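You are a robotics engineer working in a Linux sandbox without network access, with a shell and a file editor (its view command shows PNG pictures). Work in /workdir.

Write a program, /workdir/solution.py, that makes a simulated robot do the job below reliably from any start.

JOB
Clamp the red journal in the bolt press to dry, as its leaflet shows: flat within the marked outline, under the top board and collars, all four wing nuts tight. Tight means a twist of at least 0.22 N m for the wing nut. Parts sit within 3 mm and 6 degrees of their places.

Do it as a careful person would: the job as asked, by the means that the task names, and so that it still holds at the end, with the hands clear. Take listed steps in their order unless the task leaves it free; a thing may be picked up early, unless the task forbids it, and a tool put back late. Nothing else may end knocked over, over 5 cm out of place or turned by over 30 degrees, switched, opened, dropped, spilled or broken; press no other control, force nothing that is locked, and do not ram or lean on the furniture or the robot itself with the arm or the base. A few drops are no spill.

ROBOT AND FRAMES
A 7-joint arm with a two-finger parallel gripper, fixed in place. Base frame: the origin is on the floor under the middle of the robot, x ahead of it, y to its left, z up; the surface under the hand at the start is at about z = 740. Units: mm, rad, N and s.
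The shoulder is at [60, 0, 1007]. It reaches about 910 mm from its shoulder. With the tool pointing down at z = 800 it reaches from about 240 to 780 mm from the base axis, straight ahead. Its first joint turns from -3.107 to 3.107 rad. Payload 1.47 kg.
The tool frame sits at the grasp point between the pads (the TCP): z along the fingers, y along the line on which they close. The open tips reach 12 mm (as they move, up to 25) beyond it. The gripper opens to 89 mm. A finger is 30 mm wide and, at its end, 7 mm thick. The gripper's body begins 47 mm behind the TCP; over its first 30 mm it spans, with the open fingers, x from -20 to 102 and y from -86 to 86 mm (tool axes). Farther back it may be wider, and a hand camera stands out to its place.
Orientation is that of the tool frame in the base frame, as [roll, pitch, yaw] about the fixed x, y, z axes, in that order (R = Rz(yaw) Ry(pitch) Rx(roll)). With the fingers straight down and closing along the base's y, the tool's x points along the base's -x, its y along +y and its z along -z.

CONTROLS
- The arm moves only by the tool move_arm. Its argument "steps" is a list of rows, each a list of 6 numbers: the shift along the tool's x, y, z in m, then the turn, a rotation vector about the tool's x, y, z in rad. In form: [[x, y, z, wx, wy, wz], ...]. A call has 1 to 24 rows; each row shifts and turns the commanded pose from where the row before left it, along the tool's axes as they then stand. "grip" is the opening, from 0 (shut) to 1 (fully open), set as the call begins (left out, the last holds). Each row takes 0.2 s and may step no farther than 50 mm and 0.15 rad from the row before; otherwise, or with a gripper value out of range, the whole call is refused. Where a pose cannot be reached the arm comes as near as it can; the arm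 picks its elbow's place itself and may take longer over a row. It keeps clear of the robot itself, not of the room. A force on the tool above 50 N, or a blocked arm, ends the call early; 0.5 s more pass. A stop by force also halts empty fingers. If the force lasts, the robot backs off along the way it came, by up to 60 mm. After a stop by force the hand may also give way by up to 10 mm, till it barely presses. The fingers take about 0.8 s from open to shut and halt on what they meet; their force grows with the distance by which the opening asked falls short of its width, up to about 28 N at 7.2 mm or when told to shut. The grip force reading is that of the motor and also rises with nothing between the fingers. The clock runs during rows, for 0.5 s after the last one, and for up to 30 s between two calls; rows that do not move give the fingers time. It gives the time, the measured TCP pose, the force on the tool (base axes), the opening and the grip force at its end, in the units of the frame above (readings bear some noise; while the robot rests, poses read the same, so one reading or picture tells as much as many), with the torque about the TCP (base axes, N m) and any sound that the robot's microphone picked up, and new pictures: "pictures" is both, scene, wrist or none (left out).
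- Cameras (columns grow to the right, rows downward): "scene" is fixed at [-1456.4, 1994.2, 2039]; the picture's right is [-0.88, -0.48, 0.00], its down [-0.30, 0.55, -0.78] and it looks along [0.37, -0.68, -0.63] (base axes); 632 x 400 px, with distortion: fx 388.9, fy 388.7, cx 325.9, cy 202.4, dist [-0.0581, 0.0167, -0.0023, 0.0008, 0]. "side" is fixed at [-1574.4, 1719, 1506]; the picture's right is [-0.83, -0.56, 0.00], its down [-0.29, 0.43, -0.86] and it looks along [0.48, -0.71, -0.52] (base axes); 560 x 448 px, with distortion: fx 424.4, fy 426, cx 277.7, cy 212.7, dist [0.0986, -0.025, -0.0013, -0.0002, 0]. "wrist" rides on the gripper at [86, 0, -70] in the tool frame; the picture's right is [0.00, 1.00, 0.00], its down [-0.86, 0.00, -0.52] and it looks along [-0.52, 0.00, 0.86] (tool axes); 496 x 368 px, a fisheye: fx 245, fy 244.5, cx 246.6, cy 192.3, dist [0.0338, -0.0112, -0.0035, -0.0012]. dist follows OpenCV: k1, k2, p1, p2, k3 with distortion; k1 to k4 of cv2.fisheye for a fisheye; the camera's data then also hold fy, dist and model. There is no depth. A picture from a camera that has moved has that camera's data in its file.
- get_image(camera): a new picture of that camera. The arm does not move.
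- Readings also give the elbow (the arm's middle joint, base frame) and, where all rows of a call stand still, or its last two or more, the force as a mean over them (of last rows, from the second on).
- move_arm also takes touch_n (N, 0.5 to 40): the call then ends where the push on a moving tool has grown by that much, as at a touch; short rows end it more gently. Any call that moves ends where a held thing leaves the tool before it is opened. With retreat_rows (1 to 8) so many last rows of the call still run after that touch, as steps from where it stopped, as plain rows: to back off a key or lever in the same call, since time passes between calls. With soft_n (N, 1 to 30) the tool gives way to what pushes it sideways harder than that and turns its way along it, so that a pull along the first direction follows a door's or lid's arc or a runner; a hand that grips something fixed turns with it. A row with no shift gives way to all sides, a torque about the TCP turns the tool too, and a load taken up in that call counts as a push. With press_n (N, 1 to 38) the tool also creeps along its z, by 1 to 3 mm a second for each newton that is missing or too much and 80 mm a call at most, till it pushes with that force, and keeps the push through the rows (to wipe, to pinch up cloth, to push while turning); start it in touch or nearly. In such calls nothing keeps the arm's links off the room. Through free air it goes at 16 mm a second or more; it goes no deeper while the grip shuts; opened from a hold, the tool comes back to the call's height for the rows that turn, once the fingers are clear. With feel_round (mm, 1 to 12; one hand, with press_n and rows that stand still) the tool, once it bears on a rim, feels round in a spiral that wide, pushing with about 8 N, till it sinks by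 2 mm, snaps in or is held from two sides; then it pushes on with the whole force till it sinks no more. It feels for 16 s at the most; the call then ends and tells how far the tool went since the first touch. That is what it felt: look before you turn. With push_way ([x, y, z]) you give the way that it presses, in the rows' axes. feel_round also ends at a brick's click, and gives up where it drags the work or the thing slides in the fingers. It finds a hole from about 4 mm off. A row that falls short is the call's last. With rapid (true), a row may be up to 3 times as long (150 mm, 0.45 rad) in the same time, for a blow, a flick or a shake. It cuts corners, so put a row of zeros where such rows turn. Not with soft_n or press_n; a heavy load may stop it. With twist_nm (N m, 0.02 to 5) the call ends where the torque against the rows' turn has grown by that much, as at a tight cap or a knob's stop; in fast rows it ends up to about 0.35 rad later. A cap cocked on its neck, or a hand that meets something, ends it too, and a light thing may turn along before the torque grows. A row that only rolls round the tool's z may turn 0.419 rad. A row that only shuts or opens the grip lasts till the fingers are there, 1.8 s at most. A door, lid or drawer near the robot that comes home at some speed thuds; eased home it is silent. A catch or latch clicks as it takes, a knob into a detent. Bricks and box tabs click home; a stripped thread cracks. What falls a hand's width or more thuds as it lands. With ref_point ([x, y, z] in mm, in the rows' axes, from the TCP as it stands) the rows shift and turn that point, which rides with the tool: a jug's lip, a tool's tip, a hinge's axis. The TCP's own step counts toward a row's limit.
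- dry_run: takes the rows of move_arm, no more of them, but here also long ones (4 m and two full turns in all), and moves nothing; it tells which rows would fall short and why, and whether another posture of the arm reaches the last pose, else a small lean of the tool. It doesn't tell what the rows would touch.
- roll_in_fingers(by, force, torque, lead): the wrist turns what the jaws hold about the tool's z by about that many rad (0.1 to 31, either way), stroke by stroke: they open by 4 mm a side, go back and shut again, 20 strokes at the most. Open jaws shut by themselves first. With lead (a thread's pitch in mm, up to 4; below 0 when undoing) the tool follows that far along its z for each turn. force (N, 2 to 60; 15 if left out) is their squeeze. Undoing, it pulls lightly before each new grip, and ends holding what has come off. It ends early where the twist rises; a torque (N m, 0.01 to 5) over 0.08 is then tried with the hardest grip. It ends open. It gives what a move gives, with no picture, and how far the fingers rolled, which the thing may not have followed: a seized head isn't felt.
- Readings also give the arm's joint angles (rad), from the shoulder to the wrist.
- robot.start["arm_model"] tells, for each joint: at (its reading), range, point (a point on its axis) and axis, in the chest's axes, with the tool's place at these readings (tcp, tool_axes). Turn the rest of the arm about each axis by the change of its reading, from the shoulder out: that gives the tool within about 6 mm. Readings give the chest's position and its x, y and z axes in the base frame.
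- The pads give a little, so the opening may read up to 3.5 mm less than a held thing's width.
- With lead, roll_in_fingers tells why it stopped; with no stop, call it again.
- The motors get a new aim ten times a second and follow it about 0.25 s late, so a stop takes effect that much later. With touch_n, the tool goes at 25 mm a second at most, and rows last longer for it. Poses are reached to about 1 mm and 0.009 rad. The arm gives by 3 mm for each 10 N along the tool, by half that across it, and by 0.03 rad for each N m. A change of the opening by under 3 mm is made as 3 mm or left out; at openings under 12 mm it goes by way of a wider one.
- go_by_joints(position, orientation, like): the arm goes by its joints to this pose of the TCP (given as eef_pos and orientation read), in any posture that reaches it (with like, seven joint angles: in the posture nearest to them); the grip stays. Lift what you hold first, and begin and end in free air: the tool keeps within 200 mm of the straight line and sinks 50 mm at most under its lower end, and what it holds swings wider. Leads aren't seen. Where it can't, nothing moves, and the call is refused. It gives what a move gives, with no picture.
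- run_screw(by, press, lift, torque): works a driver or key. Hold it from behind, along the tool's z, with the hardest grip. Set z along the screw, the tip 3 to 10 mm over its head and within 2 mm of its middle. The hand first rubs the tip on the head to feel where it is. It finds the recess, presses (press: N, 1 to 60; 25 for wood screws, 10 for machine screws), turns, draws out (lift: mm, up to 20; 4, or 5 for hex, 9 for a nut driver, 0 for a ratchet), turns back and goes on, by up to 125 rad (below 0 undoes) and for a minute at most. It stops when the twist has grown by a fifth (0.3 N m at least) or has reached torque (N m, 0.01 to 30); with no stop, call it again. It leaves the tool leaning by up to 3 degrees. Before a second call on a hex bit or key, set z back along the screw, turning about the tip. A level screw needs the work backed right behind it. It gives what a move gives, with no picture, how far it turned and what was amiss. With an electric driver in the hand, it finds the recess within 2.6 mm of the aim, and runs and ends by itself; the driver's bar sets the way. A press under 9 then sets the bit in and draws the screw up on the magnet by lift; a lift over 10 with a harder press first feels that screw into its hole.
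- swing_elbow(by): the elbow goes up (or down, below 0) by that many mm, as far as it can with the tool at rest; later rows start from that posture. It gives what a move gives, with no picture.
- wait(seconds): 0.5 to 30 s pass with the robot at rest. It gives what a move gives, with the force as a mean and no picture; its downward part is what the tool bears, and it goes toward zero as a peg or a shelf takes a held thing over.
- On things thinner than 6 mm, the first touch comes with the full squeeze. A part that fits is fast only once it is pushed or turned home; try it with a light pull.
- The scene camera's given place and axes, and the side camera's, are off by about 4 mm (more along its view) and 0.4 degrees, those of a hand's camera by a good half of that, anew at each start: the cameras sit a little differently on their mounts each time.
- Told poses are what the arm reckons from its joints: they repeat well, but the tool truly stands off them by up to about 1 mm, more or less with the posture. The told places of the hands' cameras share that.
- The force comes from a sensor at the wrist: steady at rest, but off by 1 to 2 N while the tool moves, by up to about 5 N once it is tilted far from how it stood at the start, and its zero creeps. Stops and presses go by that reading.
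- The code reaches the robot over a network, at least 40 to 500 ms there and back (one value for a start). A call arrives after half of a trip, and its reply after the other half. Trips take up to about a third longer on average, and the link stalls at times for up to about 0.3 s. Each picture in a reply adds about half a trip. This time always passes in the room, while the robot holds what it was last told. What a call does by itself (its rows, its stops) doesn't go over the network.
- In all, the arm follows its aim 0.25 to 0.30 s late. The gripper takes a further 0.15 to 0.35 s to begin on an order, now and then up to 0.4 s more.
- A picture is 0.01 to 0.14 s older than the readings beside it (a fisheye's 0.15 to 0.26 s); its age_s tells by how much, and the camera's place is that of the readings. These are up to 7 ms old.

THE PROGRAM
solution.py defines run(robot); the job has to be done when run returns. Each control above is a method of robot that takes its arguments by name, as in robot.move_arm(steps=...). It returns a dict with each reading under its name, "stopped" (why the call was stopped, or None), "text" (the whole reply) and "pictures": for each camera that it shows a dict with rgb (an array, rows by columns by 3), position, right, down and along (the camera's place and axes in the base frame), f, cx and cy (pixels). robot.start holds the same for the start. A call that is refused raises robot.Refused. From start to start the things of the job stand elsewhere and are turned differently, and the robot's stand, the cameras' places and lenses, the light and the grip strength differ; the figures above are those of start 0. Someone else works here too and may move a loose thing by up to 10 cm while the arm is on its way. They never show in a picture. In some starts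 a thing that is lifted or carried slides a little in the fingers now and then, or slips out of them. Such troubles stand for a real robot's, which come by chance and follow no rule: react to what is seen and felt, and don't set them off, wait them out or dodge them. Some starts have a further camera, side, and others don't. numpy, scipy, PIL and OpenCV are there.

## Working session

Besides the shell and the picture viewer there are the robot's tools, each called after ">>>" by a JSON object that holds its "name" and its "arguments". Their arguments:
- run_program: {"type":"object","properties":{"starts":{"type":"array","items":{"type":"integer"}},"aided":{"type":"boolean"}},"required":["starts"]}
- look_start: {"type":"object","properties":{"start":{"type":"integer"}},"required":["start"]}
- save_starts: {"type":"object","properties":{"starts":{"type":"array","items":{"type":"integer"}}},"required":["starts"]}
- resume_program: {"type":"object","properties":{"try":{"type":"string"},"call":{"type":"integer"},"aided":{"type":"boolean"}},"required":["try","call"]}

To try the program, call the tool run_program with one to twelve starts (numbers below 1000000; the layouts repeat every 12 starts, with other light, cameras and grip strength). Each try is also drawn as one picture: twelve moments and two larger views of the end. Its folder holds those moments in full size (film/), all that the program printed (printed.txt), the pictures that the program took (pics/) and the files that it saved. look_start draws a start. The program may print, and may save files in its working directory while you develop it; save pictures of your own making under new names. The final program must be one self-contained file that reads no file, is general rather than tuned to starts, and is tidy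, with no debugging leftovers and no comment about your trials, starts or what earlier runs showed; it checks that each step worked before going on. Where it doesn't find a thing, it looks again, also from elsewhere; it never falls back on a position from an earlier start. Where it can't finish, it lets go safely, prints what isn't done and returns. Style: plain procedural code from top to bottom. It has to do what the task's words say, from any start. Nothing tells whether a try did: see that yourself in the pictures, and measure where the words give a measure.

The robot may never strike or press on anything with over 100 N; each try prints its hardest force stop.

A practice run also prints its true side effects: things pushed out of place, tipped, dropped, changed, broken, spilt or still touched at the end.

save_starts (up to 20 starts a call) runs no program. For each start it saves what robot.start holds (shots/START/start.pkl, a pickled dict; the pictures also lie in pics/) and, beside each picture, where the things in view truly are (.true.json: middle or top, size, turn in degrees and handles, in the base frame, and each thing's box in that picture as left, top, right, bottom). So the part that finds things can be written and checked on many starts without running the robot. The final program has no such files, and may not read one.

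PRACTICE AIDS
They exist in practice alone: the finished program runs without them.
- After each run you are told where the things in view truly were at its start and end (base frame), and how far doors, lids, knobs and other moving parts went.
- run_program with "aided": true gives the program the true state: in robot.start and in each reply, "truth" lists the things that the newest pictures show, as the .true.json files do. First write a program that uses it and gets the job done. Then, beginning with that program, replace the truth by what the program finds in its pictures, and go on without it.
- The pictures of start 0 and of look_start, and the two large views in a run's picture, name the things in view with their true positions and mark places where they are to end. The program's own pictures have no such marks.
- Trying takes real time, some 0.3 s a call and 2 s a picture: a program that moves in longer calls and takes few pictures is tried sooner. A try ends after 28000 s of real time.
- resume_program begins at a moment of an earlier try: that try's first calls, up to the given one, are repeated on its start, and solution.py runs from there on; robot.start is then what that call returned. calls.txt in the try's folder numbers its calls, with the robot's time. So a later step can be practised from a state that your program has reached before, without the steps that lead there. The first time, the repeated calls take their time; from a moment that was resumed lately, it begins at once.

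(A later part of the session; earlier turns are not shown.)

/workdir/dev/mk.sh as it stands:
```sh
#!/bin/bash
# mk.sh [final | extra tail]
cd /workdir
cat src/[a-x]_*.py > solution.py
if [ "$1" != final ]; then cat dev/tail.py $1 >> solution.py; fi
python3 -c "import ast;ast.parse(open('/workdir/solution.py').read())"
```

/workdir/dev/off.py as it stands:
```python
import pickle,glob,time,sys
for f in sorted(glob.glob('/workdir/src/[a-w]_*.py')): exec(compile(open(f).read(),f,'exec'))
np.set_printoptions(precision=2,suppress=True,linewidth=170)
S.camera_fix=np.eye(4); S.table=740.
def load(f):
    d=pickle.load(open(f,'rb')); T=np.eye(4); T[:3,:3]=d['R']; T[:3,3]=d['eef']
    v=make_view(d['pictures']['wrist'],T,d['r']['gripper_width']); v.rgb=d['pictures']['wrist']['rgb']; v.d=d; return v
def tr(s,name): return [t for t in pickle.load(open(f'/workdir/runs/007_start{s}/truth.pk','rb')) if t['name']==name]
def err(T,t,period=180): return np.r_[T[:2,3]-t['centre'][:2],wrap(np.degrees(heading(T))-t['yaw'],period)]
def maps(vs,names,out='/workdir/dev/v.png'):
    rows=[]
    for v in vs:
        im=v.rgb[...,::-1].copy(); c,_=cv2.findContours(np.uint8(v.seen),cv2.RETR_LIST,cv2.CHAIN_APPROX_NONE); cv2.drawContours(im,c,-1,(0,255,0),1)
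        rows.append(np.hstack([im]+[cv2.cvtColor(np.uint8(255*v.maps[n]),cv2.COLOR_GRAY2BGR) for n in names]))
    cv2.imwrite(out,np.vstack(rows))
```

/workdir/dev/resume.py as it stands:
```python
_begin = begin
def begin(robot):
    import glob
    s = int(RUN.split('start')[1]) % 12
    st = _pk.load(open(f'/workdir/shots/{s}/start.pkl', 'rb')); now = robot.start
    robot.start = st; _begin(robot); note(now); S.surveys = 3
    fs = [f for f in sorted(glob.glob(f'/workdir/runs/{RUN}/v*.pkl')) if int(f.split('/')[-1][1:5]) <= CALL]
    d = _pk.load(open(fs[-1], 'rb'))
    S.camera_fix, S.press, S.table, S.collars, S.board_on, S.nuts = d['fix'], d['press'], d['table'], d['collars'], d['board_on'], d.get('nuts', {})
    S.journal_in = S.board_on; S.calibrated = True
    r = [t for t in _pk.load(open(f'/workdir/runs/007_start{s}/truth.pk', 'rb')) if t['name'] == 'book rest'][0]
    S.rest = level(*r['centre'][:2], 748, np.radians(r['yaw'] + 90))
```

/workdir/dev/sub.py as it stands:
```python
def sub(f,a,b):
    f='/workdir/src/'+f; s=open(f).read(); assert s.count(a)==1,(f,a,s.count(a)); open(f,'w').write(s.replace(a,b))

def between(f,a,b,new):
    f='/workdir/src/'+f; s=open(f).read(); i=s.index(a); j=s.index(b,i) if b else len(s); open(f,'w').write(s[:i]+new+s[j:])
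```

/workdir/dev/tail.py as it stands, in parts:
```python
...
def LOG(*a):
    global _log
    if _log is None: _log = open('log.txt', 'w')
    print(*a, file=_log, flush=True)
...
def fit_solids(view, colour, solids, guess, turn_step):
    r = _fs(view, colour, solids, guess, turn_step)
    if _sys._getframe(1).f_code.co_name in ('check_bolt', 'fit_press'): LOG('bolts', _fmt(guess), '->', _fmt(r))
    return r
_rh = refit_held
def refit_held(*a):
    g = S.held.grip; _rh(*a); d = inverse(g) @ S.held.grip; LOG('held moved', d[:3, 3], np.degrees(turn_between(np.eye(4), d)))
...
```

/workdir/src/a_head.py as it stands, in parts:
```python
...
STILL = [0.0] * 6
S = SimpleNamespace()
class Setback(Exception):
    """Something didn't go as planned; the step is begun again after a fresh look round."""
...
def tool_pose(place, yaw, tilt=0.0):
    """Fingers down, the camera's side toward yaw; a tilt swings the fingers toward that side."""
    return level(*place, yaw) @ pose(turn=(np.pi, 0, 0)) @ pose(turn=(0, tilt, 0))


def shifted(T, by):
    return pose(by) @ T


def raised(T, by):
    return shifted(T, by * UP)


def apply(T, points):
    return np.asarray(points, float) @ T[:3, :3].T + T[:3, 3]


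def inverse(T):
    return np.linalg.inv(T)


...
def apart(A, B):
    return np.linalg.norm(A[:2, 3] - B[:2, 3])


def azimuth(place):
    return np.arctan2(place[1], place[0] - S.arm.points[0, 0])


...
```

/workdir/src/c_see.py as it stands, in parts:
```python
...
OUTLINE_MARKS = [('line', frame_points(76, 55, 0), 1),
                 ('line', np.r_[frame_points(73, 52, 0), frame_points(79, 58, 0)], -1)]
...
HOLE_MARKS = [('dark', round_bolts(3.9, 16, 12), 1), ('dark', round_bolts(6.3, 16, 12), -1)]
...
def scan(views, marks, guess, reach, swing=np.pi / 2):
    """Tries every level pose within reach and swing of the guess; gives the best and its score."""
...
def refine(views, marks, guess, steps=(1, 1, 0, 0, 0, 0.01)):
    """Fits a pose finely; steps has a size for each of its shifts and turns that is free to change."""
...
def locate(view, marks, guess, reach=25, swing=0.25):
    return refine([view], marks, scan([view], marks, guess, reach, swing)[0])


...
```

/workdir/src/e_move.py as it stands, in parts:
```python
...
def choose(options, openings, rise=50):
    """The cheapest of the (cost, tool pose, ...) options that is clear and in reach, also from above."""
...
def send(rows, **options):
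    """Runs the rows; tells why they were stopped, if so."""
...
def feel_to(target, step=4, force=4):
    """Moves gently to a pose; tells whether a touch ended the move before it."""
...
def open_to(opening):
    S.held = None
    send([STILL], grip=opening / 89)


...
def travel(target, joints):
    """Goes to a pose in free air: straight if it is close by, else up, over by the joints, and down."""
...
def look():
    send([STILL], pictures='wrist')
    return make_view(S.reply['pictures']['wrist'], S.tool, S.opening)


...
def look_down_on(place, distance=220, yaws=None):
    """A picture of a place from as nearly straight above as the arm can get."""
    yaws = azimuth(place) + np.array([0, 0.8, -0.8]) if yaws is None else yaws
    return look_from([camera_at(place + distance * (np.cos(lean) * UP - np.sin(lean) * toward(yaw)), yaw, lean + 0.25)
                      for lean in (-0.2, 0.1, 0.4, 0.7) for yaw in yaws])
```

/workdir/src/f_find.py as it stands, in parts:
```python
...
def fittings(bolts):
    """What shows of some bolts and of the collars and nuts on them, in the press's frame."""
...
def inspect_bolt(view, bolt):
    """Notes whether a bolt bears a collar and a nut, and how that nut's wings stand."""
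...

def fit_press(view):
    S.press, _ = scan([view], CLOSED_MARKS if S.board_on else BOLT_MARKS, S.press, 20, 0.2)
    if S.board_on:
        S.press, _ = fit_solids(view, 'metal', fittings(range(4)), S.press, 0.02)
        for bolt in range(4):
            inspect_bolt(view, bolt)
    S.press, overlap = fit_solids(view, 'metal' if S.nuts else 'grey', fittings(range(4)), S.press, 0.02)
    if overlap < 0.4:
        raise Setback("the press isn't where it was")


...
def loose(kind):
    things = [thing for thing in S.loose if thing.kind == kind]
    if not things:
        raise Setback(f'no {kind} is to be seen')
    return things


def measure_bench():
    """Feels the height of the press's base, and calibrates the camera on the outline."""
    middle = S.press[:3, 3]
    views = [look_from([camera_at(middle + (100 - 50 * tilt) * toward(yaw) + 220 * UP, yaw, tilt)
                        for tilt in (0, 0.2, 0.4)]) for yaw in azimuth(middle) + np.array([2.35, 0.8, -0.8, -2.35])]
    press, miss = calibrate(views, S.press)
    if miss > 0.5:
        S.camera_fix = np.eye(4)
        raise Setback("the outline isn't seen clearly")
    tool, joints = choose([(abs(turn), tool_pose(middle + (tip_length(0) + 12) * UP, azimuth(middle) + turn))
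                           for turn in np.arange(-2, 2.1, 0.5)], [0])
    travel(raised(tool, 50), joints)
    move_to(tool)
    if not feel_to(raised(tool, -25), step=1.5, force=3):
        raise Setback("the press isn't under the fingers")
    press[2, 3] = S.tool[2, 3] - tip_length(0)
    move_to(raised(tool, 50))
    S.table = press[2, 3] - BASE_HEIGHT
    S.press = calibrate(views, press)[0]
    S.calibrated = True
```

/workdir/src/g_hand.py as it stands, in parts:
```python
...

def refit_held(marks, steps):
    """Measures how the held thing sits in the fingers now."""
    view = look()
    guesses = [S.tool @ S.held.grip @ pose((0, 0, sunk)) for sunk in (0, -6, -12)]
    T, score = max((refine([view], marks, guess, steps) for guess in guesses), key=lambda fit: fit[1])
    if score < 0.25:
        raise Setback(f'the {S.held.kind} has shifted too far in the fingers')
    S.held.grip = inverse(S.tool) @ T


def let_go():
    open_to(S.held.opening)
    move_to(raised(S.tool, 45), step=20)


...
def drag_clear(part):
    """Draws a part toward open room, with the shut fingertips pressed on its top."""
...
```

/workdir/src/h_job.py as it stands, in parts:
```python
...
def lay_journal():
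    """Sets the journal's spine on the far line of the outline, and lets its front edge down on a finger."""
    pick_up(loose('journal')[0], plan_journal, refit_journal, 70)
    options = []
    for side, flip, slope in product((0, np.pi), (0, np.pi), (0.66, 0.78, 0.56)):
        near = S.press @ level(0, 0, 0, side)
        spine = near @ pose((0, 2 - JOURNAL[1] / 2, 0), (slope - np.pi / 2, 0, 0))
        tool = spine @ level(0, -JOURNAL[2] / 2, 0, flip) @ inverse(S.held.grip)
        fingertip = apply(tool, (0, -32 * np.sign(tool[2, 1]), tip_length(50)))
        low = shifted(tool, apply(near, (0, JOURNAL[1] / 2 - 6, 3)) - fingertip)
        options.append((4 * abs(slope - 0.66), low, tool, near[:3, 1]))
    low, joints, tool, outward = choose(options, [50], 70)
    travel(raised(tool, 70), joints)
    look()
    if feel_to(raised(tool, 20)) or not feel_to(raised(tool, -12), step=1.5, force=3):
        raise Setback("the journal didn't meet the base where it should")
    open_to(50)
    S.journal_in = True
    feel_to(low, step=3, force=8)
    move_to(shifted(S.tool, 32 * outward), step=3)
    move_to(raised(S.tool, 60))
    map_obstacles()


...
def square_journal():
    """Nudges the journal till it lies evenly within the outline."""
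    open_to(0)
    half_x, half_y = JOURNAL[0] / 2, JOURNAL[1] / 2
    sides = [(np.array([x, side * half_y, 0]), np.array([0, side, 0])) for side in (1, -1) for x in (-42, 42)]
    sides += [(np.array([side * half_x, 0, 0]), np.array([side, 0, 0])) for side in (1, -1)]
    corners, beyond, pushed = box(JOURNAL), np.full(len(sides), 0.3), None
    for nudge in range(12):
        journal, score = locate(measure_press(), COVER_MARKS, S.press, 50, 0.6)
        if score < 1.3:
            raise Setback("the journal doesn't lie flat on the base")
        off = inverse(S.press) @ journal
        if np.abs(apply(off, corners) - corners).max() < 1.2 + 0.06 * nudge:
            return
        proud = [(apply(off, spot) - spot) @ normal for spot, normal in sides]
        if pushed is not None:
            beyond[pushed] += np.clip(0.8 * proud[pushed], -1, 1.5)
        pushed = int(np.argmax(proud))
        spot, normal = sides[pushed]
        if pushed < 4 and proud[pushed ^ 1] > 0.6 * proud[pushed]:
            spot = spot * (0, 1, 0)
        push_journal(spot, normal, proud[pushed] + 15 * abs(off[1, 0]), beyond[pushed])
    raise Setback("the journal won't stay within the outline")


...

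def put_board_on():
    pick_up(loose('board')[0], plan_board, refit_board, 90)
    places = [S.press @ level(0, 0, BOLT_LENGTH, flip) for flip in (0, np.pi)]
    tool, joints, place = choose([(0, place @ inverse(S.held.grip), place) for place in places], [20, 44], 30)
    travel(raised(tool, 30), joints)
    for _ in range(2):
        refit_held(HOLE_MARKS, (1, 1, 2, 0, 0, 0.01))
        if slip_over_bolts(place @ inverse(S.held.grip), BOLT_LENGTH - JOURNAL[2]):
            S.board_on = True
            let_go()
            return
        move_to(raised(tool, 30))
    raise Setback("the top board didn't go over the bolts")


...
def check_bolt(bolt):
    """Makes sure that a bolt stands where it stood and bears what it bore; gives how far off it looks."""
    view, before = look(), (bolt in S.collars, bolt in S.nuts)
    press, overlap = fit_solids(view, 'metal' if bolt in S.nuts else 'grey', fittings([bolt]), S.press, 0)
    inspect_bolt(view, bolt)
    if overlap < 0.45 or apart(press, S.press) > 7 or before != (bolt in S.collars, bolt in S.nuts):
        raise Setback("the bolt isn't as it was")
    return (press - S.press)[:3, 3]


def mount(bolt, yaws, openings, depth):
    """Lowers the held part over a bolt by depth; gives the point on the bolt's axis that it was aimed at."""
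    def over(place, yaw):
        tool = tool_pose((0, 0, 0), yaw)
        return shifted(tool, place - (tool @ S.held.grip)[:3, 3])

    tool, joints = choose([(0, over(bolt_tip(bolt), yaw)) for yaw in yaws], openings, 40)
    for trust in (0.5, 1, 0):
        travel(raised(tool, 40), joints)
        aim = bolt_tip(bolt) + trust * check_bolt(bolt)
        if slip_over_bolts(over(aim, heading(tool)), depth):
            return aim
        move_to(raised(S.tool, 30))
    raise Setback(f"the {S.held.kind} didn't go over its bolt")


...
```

View /tmp/a.png

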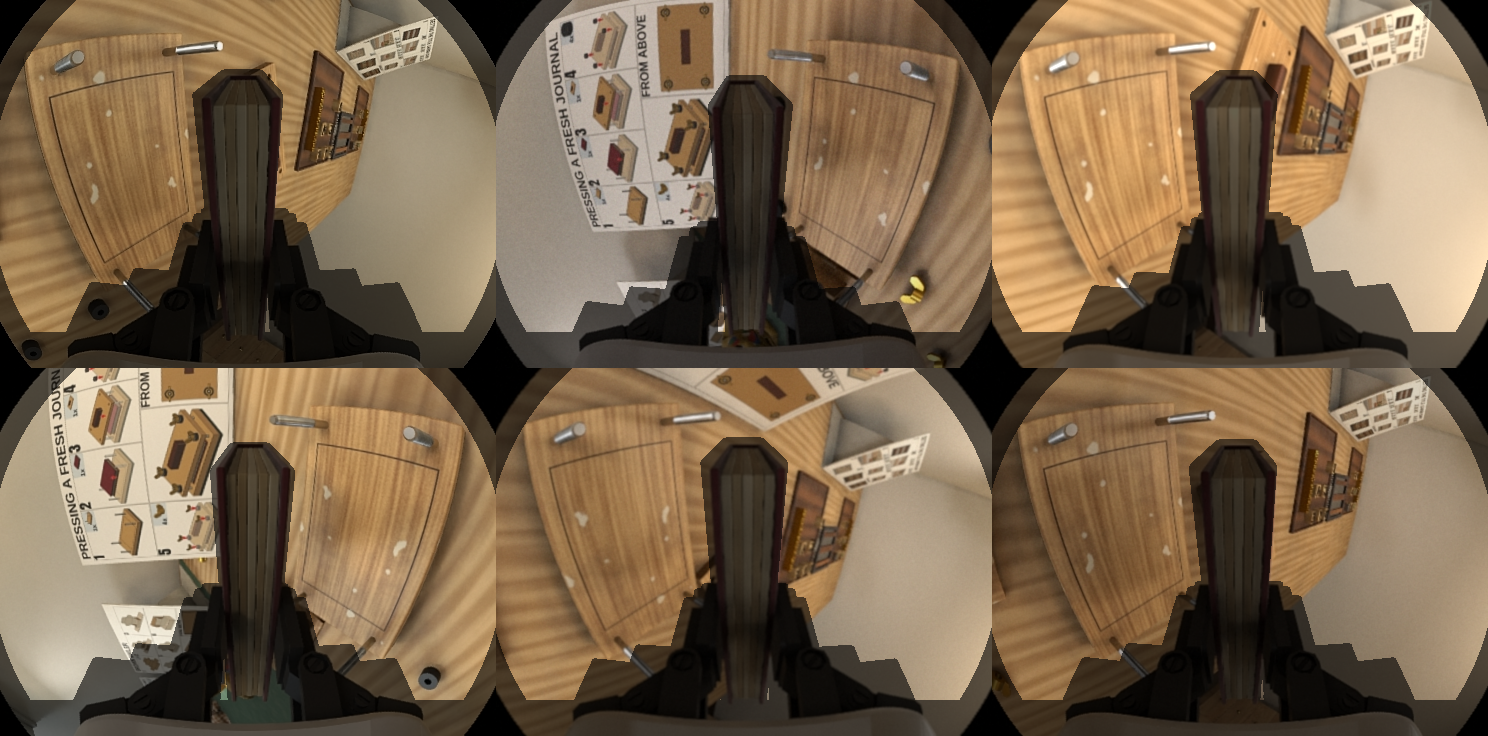

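```bash
cd /workdir; cat > /tmp/e.py <<'E'
exec(open('/workdir/dev/sub.py').read())
sub('h_job.py','''    look()
    if feel_to(raised(tool, 20))''','''    if locate(look(), OUTLINE_MARKS, S.press, 6, 0.05)[1] < 0.15:
        raise Setback("the press isn't where it was")
    if feel_to(raised(tool, 20))''')
between('g_hand.py','def refit_held(','def let_go','')
sub('h_job.py','def put_board_on():','''def refit_held_board():
    """Measures how the board sits in the fingers now."""
    view, board = look(), S.tool @ S.held.grip
    rough = [scan([view], HOLE_MARKS, raised(board, -sunk), 14, 0.05)[0] for sunk in (0, 4, 8, 12)]
    board, score = max((refine([view], HOLE_MARKS, guess, (1, 1, 2, 0, 0, 0.01)) for guess in rough),
                       key=lambda fit: fit[1])
    if score < 0.25:
        raise Setback('the top board has shifted too far in the fingers')
    S.held.grip = inverse(S.tool) @ board


def put_board_on():''')
sub('h_job.py','refit_held(HOLE_MARKS, (1, 1, 2, 0, 0, 0.01))','refit_held_board()')
sub('e_move.py','for lean in (-0.2, 0.1, 0.4, 0.7)','for lean in (0, -0.2, 0.2, 0.45, 0.7)')
sub('f_find.py','''    S.calibrated = True
''','''    # Lit from one side, the bare bolts look shifted a little toward the light.
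    bolts = [fit_solids(view, 'grey', fittings(range(4)), S.press, 0.02)[0] for view in views]
    S.glint = np.clip(np.median(bolts - S.press, 0)[:3, 3], -1, 1)
    S.calibrated = True
''')
sub('h_job.py','off = inverse(S.press) @ journal','off = inverse(shifted(S.press, -S.glint)) @ journal')
sub('h_job.py','< 1.2 + 0.06 * nudge','< 1.1 + 0.06 * nudge')
E
python3 /tmp/e.py; sed -i 's/^_rh = refit_held$/_rh = refit_held_board/; s/^def refit_held(\*a):/def refit_held_board(*a):/' dev/tail.py; sed -i 's/S.calibrated = True/S.calibrated = True; S.glint = np.zeros(3)/' dev/resume.py; python3 - <<'E'
exec(open('/workdir/dev/off.py').read())
for f in sorted(glob.glob('/workdir/runs/01[78]_start*/v*lay_journal.pkl')):
    v=load(f); P=v.d; S.camera_fix=P['fix']; S.press=P['press']
    print(f[-33:-15],[round(float(locate(v,OUTLINE_MARKS,shifted(S.press,d),6,.05)[1]),2) for d in ((0,0,0),(20,0,0),(0,20,0),(-15,15,0),(40,40,0))])
for f in sorted(glob.glob('/workdir/runs/01[7]_start*/v*refit_held.pkl')):
    v=load(f); P=v.d; S.camera_fix=P['fix']; S.tool=np.eye(4); S.tool[:3,:3]=P['R']; S.tool[:3,3]=P['eef']; S.held=P['held']; look=lambda:v; g=S.held.grip
    t=time.time(); refit_held_board(); print((inverse(g)@S.held.grip)[:3,3],time.time()-t)
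E
```

```text
/017_start0/v0049_ [0.65, 0.37, 0.25, 0.09, 0.04]
/017_start1/v0056_ [0.56, 0.23, 0.34, 0.13, 0.06]
/017_start2/v0051_ [0.52, 0.33, 0.19, 0.06, 0.02]
/017_start5/v0049_ [0.56, 0.24, 0.32, 0.12, 0.05]
/017_start7/v0051_ [0.44, 0.26, 0.21, 0.16, 0.05]
/017_start9/v0049_ [0.6, 0.34, 0.26, 0.08, 0.02]
018_start10/v0050_ [0.67, 0.06, 0.14, 0.35, 0.29]
018_start11/v0049_ [0.47, 0.19, 0.3, 0.09, 0.05]
/018_start3/v0051_ [0.7, 0.39, 0.33, 0.11, 0.08]
/018_start4/v0053_ [0.55, 0.3, 0.2, 0.04, 0.06]
/018_start6/v0054_ [0.35, 0.14, 0.2, 0.1, 0.04]
/018_start8/v0052_ [0.54, 0.13, 0.34, 0.2, 0.09]
[ 2.85  0.57 -1.34] 0.10470318794250488
[ 0.29 -0.26  0.16] 0.10049176216125488
[-1.85 -1.57  0.17] 0.1078801155090332
[ 0.53  1.44 -0.4 ] 0.10114741325378418
[0.54 1.17 3.56] 0.10425639152526855
[-1.78 -0.1   0.63] 0.09621238708496094
[-1.02  0.97 -0.71] 0.10631465911865234
```

```bash
cd /workdir; python3 - <<'E'
exec(open('/workdir/dev/off.py').read())
S.board_on=False; S.collars=set(); S.nuts={}
for f in sorted(glob.glob('/workdir/runs/01[678]_start*/v*lay_journal.pkl')):
    v=load(f); P=v.d; S.camera_fix=P['fix']; S.press=P['press']
    o=[]
    for d in ((0,0,0),(20,0,0),(0,20,0),(-15,15,0),(40,40,0)):
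        p,ov=fit_solids(v,'grey',fittings(range(4)),shifted(S.press,d),0.0); o+=[round(float(ov),2),round(float(apart(p,shifted(S.press,d))))]
    print(f[-33:-15],o)
E
```

```text
/016_start0/v0051_ [0.75, 3, 0.75, 19, 0.11, 10, 0.0, 27, 0.0, 6]
/016_start1/v0054_ [0.78, 2, 0.77, 18, 0.31, 287, 0.01, 90, 0.49, 513]
016_start10/v0051_ [0.76, 2, 0.75, 18, 0.1, 27, 0.78, 23, 0.32, 53]
016_start11/v0049_ [0.55, 1, 0.54, 19, 0.01, 1, 0.07, 113, 0.08, 79]
/016_start2/v0048_ [0.73, 2, 0.73, 20, 0.72, 19, 0.72, 20, 0.0, 258]
/016_start3/v0050_ [0.74, 2, 0.3, 34, 0.76, 22, 0.01, 97, 0.0, 8]
/016_start4/v0054_ [0.75, 2, 0.75, 19, 0.75, 18, 0.05, 1, 0.03, 48]
/016_start5/v0047_ [0.71, 2, 0.71, 18, 0.0, 5, 0.0, 25, 0.0, 288]
/016_start6/v0051_ [0.68, 2, 0.66, 18, 0.0, 50, 0.02, 2, 0.23, 37]
/016_start7/v0050_ [0.73, 2, 0.21, 3, 0.73, 21, 0.73, 23, 0.4, 25]
/016_start8/v0051_ [0.67, 1, 0.06, 20, 0.0, 43, 0.67, 20, 0.08, 12]
/016_start9/v0050_ [0.71, 1, 0.71, 19, 0.72, 21, 0.0, 27, 0.0, 5]
/017_start0/v0049_ [0.76, 3, 0.76, 19, 0.09, 11, 0.04, 56, 0.0, 5]
/017_start1/v0056_ [0.78, 1, 0.78, 19, 0.01, 0, 0.01, 87, 0.16, 61]
/017_start2/v0051_ [0.82, 1, 0.38, 32, 0.82, 21, 0.82, 22, 0.0, 7]
/017_start5/v0049_ [0.72, 2, 0.72, 19, 0.04, 15, 0.0, 25, 0.0, 288]
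/017_start7/v0051_ [0.78, 1, 0.22, 2, 0.79, 21, 0.78, 22, 0.43, 26]
/017_start9/v0049_ [0.73, 2, 0.73, 19, 0.74, 21, 0.04, 55, 0.0, 3]
018_start10/v0050_ [0.74, 2, 0.74, 18, 0.0, 18, 0.77, 23, 0.32, 53]
018_start11/v0049_ [0.56, 1, 0.55, 20, 0.0, 27, 0.0, 0, 0.0, 212]
/018_start3/v0051_ [0.76, 2, 0.76, 20, 0.77, 22, 0.23, 90, 0.0, 4]
/018_start4/v0053_ [0.77, 2, 0.77, 20, 0.78, 18, 0.04, 4, 0.0, 259]
/018_start6/v0054_ [0.71, 2, 0.7, 19, 0.15, 30, 0.08, 29, 0.06, 85]
/018_start8/v0052_ [0.65, 1, 0.07, 20, 0.64, 20, 0.65, 21, 0.0, 25]
```

```bash
cd /workdir; cat > /tmp/e.py <<'E'
exec(open('/workdir/dev/sub.py').read())
sub('h_job.py','''    if locate(look(), OUTLINE_MARKS, S.press, 6, 0.05)[1] < 0.15:
        raise Setback("the press isn't where it was")
''','''    bolts_offset(look(), range(4))
''')
between('h_job.py','''    press, overlap = fit_solids(view, 'metal' if bolt in S.nuts''','def mount(','''    offset = bolts_offset(view, [bolt])
    inspect_bolt(view, bolt)
    if before != (bolt in S.collars, bolt in S.nuts):
        raise Setback("the bolt doesn't bear what it bore")
    return offset


''')
sub('f_find.py','def fit_press(view):','''def bolts_offset(view, bolts):
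    """Makes sure that some bolts stand where they stood; gives how far off they look."""
    press, overlap = fit_solids(view, 'metal' if S.nuts.keys() & bolts else 'grey', fittings(bolts), S.press, 0)
    if overlap < 0.42 or apart(press, S.press) > 7:
        raise Setback("the press isn't where it was")
    return (press - S.press)[:3, 3]


def fit_press(view):''')
sub('h_job.py','"""Makes sure that a bolt stands where it stood and bears what it bore; gives how far off it looks."""','"""Makes sure that a bolt bears what it bore; gives how far off its place it looks."""')
E
python3 /tmp/e.py; sed -i "s/('check_bolt', 'fit_press')/('bolts_offset', 'fit_press')/" dev/tail.py
cat > dev/stress.py <<'E'
_rng = np.random.default_rng(); _dropped = set(); _mount = mount
def mount(bolt, *a):
    key = (S.held.kind, bolt)
    if key not in _dropped and key in (('collar', 3), ('nut', 0), ('nut', 1), ('nut', 2), ('nut', 3)):
        _dropped.add(key)
        p = apply(S.press, (_rng.uniform(-120, 120), _rng.uniform(-85, 85), 0)); p[2] = S.table + 190
        travel(*choose([(0, tool_pose(p, azimuth(p) + t)) for t in (0, 1, -1)], [], 0)); LOG('DROP', key, p)
        open_to(45); send([STILL] * 3); raise Setback('TEST drop')
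    return _mount(bolt, *a)
_tp = take_part
def take_part(kind):
    if kind not in _dropped:
        _dropped.add(kind); drag_clear(min(loose(kind), key=lambda part: apart(part.pose, S.press)))
    _tp(kind)
def run_nut_down(bolt): pass
def tighten_nuts(): pass
E
dev/mk.sh dev/stress.py; python3 -c "import solution"
```

```text
(no output)
```

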